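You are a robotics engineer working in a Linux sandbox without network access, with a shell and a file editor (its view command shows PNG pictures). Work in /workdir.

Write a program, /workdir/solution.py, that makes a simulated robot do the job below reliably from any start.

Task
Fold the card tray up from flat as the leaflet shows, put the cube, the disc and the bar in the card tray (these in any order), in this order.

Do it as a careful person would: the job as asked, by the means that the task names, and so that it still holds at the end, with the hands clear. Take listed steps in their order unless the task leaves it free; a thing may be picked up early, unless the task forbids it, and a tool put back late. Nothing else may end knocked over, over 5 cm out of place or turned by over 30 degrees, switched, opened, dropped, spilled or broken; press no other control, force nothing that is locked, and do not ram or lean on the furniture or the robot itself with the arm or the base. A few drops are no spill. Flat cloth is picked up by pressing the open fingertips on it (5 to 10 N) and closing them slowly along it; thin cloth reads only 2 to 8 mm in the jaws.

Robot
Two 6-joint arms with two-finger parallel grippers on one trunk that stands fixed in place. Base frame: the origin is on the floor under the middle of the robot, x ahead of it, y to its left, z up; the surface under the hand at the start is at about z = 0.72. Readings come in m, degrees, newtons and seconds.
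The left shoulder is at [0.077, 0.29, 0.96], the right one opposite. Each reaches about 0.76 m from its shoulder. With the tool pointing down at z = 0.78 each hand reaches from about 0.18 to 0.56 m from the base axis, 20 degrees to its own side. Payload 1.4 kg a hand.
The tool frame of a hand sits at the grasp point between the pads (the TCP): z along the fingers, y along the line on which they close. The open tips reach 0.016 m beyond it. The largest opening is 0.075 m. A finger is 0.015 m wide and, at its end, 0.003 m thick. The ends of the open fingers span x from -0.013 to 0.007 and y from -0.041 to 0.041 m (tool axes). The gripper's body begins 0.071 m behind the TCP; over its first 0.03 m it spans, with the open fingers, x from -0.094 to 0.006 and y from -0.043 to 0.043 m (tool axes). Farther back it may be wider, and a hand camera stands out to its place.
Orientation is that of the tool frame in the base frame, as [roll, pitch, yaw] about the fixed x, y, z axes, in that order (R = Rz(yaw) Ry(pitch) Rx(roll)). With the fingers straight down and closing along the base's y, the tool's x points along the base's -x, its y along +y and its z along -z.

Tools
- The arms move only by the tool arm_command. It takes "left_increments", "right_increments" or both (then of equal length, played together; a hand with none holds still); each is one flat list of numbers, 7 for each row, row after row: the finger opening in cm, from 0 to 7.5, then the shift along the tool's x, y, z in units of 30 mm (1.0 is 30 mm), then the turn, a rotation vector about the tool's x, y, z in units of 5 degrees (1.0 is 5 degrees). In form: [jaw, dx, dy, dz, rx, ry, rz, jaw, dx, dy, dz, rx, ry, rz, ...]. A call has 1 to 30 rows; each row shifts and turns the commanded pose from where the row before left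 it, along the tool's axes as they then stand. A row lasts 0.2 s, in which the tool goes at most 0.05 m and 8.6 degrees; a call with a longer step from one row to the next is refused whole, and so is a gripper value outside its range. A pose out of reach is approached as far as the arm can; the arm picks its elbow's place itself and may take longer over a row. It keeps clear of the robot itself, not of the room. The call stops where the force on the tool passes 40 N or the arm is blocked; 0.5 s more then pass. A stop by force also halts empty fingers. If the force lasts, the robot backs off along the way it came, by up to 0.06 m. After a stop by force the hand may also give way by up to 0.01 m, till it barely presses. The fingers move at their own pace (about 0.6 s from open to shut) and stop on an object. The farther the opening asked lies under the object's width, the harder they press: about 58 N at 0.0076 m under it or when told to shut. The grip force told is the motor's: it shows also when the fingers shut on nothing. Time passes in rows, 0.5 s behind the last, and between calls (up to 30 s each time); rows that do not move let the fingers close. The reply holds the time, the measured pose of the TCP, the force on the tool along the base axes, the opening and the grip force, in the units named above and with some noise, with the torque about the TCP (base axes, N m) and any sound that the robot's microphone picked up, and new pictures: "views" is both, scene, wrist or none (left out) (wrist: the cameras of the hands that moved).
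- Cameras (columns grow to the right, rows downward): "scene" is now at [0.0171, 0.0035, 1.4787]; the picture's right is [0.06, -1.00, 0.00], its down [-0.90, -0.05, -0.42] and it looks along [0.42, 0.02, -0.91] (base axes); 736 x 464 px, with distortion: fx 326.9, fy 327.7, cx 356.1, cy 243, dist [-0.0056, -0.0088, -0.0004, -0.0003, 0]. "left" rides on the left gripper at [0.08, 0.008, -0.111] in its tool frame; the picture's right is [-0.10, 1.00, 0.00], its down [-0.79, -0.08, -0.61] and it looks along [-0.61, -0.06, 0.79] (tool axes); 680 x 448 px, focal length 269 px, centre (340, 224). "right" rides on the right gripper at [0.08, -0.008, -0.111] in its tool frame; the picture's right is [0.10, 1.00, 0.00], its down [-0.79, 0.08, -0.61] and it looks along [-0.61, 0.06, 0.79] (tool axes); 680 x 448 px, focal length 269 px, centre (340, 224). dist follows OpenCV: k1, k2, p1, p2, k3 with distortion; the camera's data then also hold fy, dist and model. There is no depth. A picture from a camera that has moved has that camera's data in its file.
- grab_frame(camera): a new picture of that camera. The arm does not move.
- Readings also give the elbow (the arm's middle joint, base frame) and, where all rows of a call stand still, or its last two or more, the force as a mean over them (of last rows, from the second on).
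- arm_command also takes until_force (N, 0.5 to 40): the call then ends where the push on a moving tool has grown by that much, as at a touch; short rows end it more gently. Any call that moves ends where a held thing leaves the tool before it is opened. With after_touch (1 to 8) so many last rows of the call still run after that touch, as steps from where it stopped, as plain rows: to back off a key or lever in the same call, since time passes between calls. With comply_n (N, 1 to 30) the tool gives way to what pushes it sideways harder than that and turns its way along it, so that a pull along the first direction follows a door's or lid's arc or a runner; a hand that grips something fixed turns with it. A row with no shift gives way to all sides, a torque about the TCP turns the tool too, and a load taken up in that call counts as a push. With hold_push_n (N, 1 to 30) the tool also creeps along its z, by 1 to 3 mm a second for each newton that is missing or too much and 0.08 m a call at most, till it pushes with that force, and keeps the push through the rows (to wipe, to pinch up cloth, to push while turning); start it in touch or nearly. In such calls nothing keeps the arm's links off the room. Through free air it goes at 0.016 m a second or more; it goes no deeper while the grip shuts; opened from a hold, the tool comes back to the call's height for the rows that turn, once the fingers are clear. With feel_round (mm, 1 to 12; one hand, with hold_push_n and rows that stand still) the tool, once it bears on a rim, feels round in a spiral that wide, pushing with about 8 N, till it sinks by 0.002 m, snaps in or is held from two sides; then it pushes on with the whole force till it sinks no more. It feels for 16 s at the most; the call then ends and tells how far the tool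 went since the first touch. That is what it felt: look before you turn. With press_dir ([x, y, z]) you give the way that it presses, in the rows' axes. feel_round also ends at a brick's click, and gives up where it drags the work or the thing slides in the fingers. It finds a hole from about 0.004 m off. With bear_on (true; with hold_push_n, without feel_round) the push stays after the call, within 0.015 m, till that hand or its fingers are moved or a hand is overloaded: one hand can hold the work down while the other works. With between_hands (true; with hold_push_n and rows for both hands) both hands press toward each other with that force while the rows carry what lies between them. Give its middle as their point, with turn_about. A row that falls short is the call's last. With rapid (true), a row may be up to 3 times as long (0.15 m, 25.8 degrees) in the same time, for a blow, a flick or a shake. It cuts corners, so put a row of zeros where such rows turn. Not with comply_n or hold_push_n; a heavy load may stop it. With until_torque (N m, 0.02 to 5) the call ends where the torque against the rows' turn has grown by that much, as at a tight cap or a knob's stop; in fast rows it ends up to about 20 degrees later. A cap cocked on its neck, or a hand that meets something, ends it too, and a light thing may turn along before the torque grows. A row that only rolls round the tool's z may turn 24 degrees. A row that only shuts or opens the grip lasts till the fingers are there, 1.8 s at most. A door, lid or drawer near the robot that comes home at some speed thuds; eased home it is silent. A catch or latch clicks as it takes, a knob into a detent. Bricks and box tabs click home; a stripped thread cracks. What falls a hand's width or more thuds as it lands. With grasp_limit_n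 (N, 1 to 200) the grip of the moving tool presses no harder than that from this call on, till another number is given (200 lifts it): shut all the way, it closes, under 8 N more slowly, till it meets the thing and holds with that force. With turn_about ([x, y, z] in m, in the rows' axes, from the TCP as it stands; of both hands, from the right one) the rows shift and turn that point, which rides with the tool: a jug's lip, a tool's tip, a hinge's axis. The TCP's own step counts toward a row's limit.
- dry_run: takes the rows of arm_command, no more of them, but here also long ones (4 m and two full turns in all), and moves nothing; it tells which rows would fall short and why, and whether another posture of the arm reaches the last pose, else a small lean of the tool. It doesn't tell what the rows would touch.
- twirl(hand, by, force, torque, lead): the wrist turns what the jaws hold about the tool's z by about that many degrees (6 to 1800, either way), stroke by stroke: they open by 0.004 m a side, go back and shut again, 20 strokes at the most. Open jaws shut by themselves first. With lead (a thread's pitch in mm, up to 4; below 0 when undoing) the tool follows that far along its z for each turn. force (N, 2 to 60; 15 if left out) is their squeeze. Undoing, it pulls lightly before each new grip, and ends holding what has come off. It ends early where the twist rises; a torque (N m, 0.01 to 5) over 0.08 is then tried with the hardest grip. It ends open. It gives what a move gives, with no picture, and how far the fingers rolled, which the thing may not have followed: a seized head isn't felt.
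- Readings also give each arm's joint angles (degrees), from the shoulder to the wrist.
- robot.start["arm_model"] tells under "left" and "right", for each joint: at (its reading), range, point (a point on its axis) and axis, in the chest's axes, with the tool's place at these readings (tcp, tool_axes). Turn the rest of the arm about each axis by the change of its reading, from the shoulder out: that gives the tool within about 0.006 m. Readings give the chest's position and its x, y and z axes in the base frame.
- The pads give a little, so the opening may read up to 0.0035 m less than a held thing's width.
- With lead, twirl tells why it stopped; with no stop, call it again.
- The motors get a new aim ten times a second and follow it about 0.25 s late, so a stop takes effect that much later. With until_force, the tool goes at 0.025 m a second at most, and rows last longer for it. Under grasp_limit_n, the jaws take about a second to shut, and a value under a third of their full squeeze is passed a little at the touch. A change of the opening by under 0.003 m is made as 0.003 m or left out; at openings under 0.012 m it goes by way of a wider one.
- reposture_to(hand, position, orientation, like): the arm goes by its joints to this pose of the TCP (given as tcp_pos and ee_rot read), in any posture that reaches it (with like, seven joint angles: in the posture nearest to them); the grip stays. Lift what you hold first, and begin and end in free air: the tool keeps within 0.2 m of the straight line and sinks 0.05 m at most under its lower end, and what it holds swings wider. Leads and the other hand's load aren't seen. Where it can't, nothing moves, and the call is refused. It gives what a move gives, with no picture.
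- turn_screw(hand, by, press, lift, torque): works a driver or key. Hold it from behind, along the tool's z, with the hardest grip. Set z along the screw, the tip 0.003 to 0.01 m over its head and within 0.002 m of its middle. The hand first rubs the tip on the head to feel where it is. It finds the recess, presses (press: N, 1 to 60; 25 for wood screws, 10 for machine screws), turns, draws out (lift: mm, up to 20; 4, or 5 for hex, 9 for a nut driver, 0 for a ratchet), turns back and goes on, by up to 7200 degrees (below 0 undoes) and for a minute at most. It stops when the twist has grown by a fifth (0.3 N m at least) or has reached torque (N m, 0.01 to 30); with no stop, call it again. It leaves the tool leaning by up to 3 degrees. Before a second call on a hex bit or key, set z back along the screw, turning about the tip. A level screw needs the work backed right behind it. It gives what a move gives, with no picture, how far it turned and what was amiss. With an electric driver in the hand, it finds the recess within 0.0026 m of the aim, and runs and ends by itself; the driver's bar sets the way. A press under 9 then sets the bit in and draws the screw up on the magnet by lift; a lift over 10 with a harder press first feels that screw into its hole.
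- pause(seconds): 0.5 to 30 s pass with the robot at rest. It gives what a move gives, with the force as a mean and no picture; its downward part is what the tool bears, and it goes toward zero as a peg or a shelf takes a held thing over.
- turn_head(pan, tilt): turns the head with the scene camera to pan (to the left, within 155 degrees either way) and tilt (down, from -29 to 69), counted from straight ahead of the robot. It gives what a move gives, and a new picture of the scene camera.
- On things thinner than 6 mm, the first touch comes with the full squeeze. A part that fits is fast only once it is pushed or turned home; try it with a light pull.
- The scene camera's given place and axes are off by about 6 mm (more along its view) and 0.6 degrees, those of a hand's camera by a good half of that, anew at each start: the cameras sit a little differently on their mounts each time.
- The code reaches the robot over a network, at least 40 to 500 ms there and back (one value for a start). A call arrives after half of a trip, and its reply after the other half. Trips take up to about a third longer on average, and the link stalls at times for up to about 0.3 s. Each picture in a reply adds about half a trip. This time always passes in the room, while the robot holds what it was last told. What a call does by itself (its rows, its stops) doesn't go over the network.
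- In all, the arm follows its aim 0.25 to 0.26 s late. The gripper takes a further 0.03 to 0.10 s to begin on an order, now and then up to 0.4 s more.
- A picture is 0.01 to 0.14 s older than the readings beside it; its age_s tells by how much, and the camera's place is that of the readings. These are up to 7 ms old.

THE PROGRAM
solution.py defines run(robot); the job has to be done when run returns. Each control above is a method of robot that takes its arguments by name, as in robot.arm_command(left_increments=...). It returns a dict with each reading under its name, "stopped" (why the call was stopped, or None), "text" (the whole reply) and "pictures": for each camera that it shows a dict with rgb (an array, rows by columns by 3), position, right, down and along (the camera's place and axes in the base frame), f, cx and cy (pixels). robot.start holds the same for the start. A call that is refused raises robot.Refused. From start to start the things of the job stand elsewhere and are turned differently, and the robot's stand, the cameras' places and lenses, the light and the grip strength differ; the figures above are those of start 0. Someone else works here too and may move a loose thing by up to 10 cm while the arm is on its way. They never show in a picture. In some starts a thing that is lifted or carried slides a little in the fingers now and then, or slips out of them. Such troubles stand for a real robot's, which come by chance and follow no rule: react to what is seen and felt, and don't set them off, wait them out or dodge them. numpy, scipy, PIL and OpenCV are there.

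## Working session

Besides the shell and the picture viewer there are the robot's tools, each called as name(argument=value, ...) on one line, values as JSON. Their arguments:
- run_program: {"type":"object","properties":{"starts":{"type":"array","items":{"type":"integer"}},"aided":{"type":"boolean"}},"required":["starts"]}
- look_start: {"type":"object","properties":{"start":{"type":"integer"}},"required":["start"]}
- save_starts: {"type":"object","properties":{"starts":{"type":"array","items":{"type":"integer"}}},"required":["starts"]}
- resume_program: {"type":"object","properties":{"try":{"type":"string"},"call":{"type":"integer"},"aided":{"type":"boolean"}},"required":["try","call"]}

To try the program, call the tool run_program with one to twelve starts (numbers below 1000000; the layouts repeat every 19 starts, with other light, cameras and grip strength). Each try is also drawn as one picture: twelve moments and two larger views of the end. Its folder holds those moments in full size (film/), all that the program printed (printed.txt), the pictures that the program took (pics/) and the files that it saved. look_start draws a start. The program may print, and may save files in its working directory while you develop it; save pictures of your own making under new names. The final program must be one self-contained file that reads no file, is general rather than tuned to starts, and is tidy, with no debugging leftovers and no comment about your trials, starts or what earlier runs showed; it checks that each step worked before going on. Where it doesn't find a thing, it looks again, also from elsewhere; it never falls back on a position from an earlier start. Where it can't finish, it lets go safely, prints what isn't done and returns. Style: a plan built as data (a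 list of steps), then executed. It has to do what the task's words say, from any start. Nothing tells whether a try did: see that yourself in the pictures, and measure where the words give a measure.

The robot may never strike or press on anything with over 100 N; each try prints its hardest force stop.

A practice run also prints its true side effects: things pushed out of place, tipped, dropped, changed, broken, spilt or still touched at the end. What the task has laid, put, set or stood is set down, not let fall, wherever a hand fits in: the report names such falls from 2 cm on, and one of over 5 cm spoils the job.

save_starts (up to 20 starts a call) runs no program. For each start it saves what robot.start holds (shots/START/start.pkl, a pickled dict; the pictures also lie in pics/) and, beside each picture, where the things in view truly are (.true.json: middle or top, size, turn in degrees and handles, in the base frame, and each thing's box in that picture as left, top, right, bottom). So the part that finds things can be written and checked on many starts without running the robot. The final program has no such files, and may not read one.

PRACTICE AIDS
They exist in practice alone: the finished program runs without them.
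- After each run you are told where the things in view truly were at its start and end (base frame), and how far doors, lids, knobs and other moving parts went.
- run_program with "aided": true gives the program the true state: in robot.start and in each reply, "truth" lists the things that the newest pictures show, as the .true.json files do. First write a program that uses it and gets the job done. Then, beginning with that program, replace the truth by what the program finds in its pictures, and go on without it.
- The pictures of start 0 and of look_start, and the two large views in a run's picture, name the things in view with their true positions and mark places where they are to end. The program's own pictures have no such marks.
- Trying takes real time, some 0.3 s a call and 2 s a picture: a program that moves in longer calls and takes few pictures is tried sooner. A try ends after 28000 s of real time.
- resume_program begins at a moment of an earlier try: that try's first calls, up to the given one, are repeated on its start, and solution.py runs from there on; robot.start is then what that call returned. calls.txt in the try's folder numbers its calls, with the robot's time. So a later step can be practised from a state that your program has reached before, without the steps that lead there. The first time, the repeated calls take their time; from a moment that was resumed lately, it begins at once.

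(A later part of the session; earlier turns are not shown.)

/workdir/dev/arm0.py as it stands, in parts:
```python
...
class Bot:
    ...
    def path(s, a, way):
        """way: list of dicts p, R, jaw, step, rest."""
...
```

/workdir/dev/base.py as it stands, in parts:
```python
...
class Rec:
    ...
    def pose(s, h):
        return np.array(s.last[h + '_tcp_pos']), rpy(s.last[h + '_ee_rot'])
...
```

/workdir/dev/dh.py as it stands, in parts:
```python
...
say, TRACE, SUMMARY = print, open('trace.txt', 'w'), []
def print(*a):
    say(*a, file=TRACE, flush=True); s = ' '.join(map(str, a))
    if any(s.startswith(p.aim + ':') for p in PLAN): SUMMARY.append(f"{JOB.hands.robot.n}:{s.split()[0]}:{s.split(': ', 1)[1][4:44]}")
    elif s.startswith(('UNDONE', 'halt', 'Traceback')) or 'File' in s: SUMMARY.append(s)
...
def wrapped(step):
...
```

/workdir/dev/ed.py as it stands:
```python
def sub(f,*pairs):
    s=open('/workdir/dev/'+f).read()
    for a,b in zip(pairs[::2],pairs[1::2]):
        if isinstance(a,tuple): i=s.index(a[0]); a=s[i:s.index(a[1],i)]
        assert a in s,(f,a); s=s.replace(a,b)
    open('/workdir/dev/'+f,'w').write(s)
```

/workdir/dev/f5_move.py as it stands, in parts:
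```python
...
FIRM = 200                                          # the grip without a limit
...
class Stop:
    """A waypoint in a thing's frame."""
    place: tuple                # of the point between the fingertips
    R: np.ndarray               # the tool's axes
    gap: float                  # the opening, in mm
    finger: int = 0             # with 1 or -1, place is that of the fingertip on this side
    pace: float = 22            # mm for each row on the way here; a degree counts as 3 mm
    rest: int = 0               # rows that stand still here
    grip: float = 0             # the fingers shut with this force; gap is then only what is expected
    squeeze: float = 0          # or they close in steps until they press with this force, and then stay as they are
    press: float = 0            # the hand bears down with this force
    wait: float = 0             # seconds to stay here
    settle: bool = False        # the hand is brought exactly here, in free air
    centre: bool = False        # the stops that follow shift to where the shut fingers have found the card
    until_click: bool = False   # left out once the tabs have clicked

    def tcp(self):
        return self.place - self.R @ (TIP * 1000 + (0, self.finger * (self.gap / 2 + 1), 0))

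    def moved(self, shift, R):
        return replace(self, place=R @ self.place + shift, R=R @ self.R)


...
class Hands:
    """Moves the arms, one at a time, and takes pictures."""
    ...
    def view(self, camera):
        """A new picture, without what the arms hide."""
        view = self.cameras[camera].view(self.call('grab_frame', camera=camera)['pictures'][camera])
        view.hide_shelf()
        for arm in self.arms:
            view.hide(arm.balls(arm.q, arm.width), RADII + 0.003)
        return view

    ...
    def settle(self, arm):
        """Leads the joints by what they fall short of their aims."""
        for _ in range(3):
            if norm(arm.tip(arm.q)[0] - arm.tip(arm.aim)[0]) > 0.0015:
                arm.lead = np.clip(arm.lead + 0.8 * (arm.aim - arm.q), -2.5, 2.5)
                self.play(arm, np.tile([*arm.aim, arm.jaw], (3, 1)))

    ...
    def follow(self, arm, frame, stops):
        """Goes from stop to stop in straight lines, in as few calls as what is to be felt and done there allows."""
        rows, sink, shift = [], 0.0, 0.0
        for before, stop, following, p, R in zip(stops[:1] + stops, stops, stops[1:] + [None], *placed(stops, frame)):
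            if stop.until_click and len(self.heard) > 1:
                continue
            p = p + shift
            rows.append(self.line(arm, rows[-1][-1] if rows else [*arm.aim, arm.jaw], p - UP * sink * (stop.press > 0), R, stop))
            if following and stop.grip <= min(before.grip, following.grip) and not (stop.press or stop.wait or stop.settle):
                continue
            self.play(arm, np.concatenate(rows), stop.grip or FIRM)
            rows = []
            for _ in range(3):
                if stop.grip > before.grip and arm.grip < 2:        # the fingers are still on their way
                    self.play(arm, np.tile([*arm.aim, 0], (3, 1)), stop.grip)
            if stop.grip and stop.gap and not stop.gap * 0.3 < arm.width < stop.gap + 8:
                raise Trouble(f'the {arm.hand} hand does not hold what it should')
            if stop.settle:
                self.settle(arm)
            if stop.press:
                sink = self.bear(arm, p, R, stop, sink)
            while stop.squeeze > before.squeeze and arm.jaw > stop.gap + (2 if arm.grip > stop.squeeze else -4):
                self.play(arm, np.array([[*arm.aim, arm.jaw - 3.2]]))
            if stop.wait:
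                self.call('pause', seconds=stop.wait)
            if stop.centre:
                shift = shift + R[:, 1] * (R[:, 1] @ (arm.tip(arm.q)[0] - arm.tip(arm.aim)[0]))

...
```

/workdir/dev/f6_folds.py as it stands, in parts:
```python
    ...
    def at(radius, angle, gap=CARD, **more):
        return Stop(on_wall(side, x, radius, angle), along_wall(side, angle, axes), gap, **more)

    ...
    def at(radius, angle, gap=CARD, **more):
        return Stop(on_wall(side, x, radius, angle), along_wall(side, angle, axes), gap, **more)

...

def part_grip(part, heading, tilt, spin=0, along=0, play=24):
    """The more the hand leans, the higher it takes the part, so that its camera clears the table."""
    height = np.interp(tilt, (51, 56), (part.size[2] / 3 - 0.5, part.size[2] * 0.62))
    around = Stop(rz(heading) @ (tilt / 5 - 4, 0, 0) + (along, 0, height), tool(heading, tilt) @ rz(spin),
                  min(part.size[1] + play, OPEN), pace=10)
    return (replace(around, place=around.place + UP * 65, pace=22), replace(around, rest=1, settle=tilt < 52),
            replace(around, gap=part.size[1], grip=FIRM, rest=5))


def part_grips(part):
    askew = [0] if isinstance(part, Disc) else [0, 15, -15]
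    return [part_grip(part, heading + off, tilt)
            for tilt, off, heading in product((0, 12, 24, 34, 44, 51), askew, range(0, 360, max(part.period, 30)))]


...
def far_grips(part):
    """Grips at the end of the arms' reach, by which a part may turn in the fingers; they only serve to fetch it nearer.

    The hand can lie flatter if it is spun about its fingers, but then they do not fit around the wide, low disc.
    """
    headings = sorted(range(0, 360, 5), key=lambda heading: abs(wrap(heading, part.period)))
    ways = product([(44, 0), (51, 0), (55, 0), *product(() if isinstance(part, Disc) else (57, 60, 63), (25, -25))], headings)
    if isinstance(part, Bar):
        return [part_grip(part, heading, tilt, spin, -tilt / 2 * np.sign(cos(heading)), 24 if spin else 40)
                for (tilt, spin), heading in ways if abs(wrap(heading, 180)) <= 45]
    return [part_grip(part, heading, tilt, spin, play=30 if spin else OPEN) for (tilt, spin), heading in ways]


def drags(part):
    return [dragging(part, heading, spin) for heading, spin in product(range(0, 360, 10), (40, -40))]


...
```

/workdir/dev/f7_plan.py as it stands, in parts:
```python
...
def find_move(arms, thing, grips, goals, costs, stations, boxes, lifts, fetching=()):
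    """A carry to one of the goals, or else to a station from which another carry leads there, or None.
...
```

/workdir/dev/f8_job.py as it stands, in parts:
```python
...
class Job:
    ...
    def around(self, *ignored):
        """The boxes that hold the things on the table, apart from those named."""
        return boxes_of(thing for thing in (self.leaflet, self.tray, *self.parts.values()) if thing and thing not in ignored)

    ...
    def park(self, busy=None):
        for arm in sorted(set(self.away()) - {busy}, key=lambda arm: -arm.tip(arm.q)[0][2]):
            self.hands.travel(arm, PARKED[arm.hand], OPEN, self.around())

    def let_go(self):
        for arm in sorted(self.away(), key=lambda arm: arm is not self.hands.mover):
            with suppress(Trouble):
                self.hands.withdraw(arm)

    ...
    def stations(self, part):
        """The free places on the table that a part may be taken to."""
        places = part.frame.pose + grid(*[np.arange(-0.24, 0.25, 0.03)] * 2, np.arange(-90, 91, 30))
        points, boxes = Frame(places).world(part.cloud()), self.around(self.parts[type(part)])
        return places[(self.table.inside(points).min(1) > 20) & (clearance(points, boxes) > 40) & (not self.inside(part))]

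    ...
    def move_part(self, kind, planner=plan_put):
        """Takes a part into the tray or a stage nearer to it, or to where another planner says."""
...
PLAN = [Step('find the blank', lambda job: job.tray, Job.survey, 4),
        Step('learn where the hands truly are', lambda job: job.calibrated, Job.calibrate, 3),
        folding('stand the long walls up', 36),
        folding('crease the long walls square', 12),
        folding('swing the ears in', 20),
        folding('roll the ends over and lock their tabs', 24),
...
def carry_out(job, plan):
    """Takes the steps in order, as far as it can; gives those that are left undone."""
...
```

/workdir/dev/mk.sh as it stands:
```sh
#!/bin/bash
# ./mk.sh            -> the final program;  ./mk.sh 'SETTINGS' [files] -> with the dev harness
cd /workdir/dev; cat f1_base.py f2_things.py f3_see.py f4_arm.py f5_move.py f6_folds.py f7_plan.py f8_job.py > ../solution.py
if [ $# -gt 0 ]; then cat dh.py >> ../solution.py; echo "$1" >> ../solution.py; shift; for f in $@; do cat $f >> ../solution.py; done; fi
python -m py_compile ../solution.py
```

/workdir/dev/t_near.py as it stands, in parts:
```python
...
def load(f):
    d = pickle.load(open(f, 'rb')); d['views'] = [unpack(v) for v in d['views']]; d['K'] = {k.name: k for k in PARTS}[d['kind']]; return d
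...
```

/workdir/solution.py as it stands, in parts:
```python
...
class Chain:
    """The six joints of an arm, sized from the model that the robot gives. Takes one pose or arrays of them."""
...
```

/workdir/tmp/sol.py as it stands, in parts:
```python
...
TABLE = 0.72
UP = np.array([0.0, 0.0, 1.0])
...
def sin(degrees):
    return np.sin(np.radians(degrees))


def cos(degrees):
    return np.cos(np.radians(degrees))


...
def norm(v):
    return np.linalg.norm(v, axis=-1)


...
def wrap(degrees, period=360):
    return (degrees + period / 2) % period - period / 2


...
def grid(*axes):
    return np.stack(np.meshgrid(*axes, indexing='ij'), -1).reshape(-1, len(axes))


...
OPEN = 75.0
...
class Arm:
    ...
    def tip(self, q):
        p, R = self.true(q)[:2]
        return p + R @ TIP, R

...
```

View /workdir/dev/o1.png

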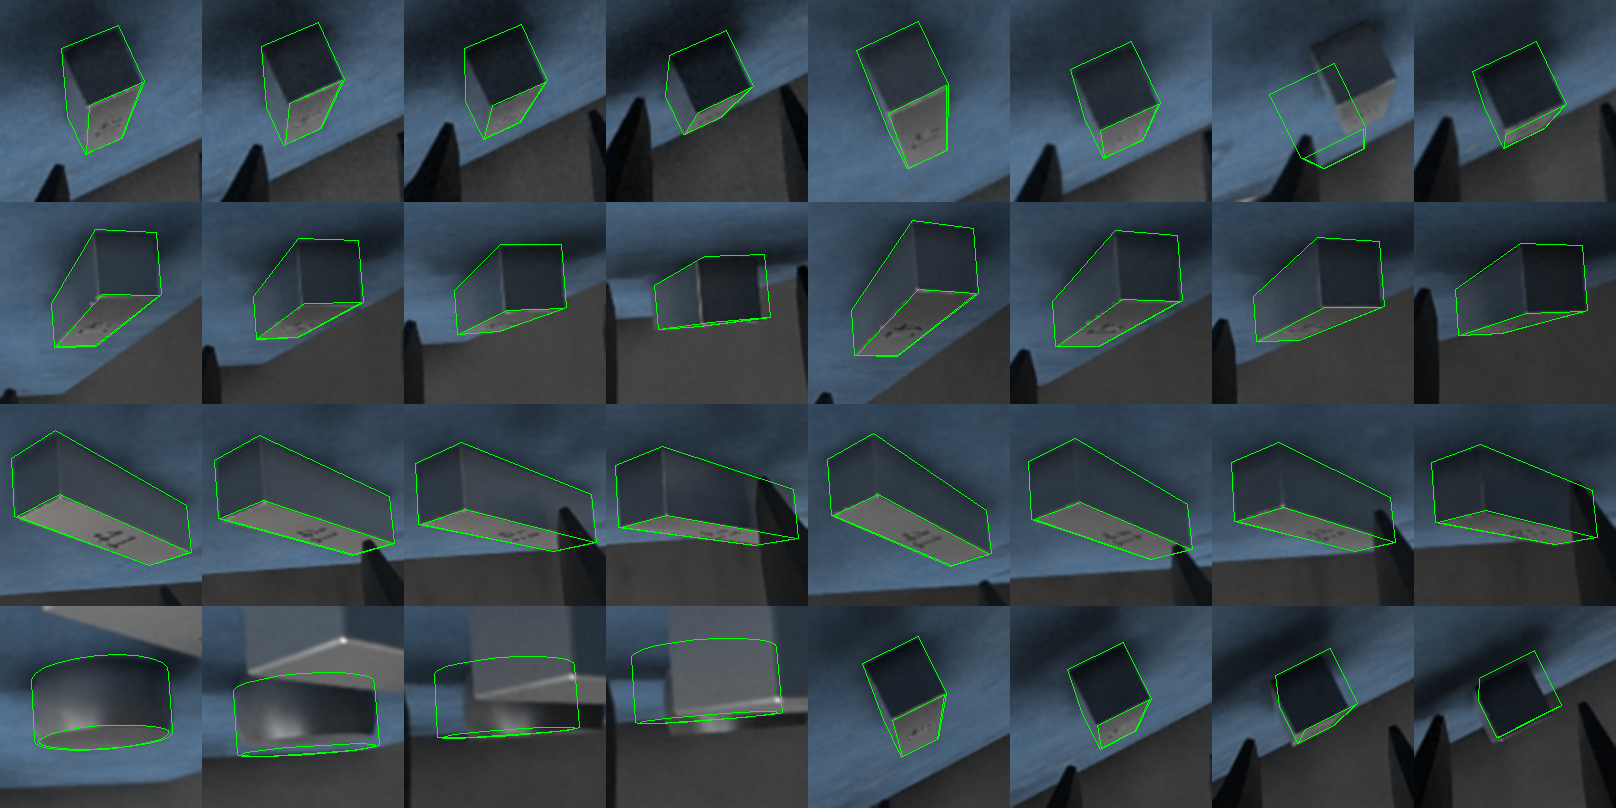

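```bash
cd /workdir/dev; python - <<'E'
import pickle, glob, numpy as np
np.set_printoptions(precision=0, suppress=True, linewidth=200)
for f in sorted(glob.glob('/workdir/runs/122_*/log.pkl')):
    log = pickle.load(open(f, 'rb')); k = [i for i, g in enumerate(log) if g[1] == 'grab_frame'][-5:]
    print(f.split('/')[3], np.array([g[3]['left_ft_force'][2] for g in log[k[0] - 1:k[-1]] if g[1] == 'arm_command']))
E
grep -n "settle" f[1-8]_*.py | cut -c1-150; grep -n "def wrap" -A3 f1_base.py
python - <<'E'
import sys; sys.path.insert(0,'/workdir')
from solution import *
import pickle
s=pickle.load(open('/workdir/shots/1000/start.pkl','rb')); c=Chain(s,'left'); print(c.upper,c.fore,c.bend,c.range)
E
```

```text
122_start164 [ 3. -3.  4.  2.  3.]
122_start169 [ 3.  2.  3.  4.  2.  2.  3.  4.  0. -0.]
122_start170 [ 2.  2. -0. -2. -1.  2.  2.  2.  4.  3.  2.  3.]
122_start4999 [ 2.  2. -2.  3.  2.  2.  3.  3. -1.  0.  3.  3.  4. 11.  9.  9.  8.]
122_start5009 [ 2.  2. -3.  3.  2.]
122_start5014 [1. 2. 1. 1. 3. 2.]
122_start5015 [ 1.  1.  1. -1. -0.  3. -2. -1. -0.  2. -0.  2.  3.]
122_start5028 [2. 3. 3. 5. 4.]
f5_move.py:21:    settle: bool = False        # the hand is brought exactly here, in free air
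f5_move.py:114:    def settle(self, arm):
f5_move.py:141:            if following and stop.grip <= min(before.grip, following.grip) and not (stop.press or stop.wait or stop.settle):
f5_move.py:150:            if stop.settle:
f5_move.py:151:                self.settle(arm)
f6_folds.py:29:    return [at(85, -3, wide), at(12 + angle, -3, wide, pace=14, rest=1, settle=True), at(-3, -3, wide, pace=4, press=25),
f6_folds.py:43:    return [Stop(beside - 95 * R[:, 2], R, 40, outer), Stop(beside + 4 * UP, R, 40, outer, pace=12, rest=1, settle=True),
f6_folds.py:52:    return (replace(around, place=on_wall(side, x, 95, angle), pace=22), replace(around, rest=1, settle=True),
f6_folds.py:75:    return [above, around, gripping, *tipped, replace(around, rest=3, settle=False), above]
f6_folds.py:87:    return [at(angle, wide, 100, wall), at(angle, wide, lean=wall, pace=12, rest=1, settle=True),
f6_folds.py:102:        stops = [at(behind, 130, 20, 12), at(behind, 111 * sin(outer) - 30, 20, 12, pace=15, rest=1, settle=True)]
f6_folds.py:109:        stops = [at(behind, 110, 34, 60, -lead), at(behind, 42 * sin(outer), 34, 60, -lead, pace=12, rest=1, settle=True)]
f6_folds.py:129:    return [at(94, 95, rest=2), at(94, 66, rest=2, settle=True), at(94, 47, pace=4, rest=2, press=25), at(94, 66, pace=10),
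f6_folds.py:130:            at(91, 66, rest=1, settle=True), at(91, 47, pace=4, rest=2, press=25), at(91, 69, pace=6, rest=2),
f6_folds.py:137:    return [at((x, 0, 130)), at((x, 0, 14), pace=15, rest=1, settle=True), at((x, 0, 2), pace=3, press=20)]
f6_folds.py:250:    return (replace(around, place=around.place + UP * 65, pace=22), replace(around, rest=1, settle=tilt < 52),
f6_folds.py:265:    return at(-53, 45, tool(heading, 46), 50), at(0, 11, pace=12, rest=1, settle=True), at(0, -2, pace=4, press=16)
f6_folds.py:298:            at(around, goal, rest=3, settle=False), at(above, goal)]
76:def wrap(degrees, period=360):
77-    return (degrees + period / 2) % period - period / 2
78-
79-
0.2640035984603239 0.2522342958441615 -13.757865609530668 [[ -90.    4.]
 [ -88.  118.]
 [   2.  175.]
 [ -88.   88.]
 [   2.  178.]
 [-118.  118.]]
```

```bash
cd /workdir/dev; python - <<'E'
from ed import sub
sub('f5_move.py', """    wait: float = 0             # seconds to stay here
""", """    land: float = 0             # it sinks until it bears on the table with this force, and the stops that follow sink with it
    wait: float = 0             # seconds to stay here
""", '''        """Leads the joints by what they fall short of their aims."""
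        for _ in range(3):
            if norm(arm.tip(arm.q)[0] - arm.tip(arm.aim)[0]) > 0.0015:
                arm.lead = np.clip(arm.lead + 0.8 * (arm.aim - arm.q), -2.5, 2.5)
''', '''        """Leads the joints by what they fall short of their aims. A nearly straight elbow leaves that to its neighbours."""
        for _ in range(3):
            if norm(arm.tip(arm.q)[0] - arm.tip(arm.aim)[0]) > 0.0015:
                short = arm.aim - arm.q
                short += short[2] * np.array([0, 0.5, -1, 0.5, 0, 0]) * (arm.aim[2] + arm.chain.bend < 22)
                arm.lead = np.clip(arm.lead + 0.8 * short, -2.5, 2.5)
''', """            if following and stop.grip <= min(before.grip, following.grip) and not (stop.press or stop.wait or stop.settle):
""", """            busy = stop.press or stop.land or stop.wait or stop.settle
            if following and stop.grip <= min(before.grip, following.grip) and not busy:
""", """                sink = self.bear(arm, p, R, stop, sink)
""", """                sink = self.bear(arm, p, R, stop, sink)
            if stop.land:
                shift = shift - UP * self.bear(arm, p, R, replace(stop, press=stop.land), 0)
""")
sub('f6_folds.py', '''def part_grip(part, heading, tilt, spin=0, along=0, play=24):
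    """The more the hand leans, the higher it takes the part, so that its camera clears the table."""
''', '''def part_grip(part, heading, tilt, spin=0, along=0, play=24, land=0):
    """The more the hand leans, the higher it takes the part, so that its camera clears the table."""
    askew = min(abs(wrap(heading, part.period)) + abs(spin), 45)
''', """replace(around, rest=1, settle=tilt < 52),
            replace(around, gap=part.size[1], grip=FIRM, rest=5))""", """replace(around, rest=1, settle=not land, land=land),
            replace(around, gap=part.size[1] * (cos(askew) + sin(askew)), grip=FIRM, rest=5))""",
"""    The hand can lie flatter if it is spun about its fingers, but then they do not fit around the wide, low disc.
""", """    The stretched arm is unsure of its height, so the hand feels for the table. It can lie flatter if it is spun about its
    fingers, but then they do not fit around the wide, low disc.
""", "24 if spin else 40)", "24 if spin else 40, land=11)", "play=30 if spin else OPEN)", "play=30 if spin else OPEN, land=11)",
"at(around, goal, rest=3, settle=False)", "at(around, goal, rest=3, settle=False, land=0)")
E
awk 'length>130' f[1-8]_*.py
cat > x6.py <<'E'

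def far_plan(job, part, boxes, only=None):
    goals = grid([0.38, 0.42], [-0.12, -0.06], np.arange(0, 360, 30))
    return find_move(job.arms, part, part_grips(part), goals, np.zeros(len(goals)), job.stations(part), boxes, (68,), only or (far_grips(part), drags(part)))
_bear = Hands.bear
def bear(self, arm, p, R, stop, sink):
    out = _bear(self, arm, p, R, stop, sink)
    SUMMARY.append(f'tilt {np.degrees(np.arccos(-R[2, 2])):.0f} q2 {arm.aim[2]:.0f} sink {out * 1000:.0f} push {arm.push:.0f} tipz {(arm.tip(arm.q)[0][2] - TABLE) * 1000:.0f}')
    if stop.land: self.view(arm.hand)
    return out
Hands.bear = bear
def experiment(job):
    carry_out(job, [wrapped(s) for s in PLAN[:2]])
    for kind in sorted(job.parts, key=lambda k: -norm(job.parts[k].frame.pose[:2] - (0.08, 0)))[:2]:
        if kind not in job.parts or norm(job.parts[kind].frame.pose[:2] - (0.08, 0)) < 0.595: continue
        part = job.parts[kind]
        move = far_plan(job, part, job.around(part, job.tray))
        if not move or not (move[1][1].land or move[1][2].press): continue
        SUMMARY.append(f'{kind.name} {part.frame.pose * (1000, 1000, 1)}')
        try: job.move_part(kind, far_plan); SUMMARY.append(f'ok {job.parts[kind].frame.pose * (1000, 1000, 1)}')
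        except Trouble as t: SUMMARY.append(str(t)[:70]); job.let_go(); job.park()
E
./mk.sh 'FIRST=0' x6.py
```

```text
(no output)
```

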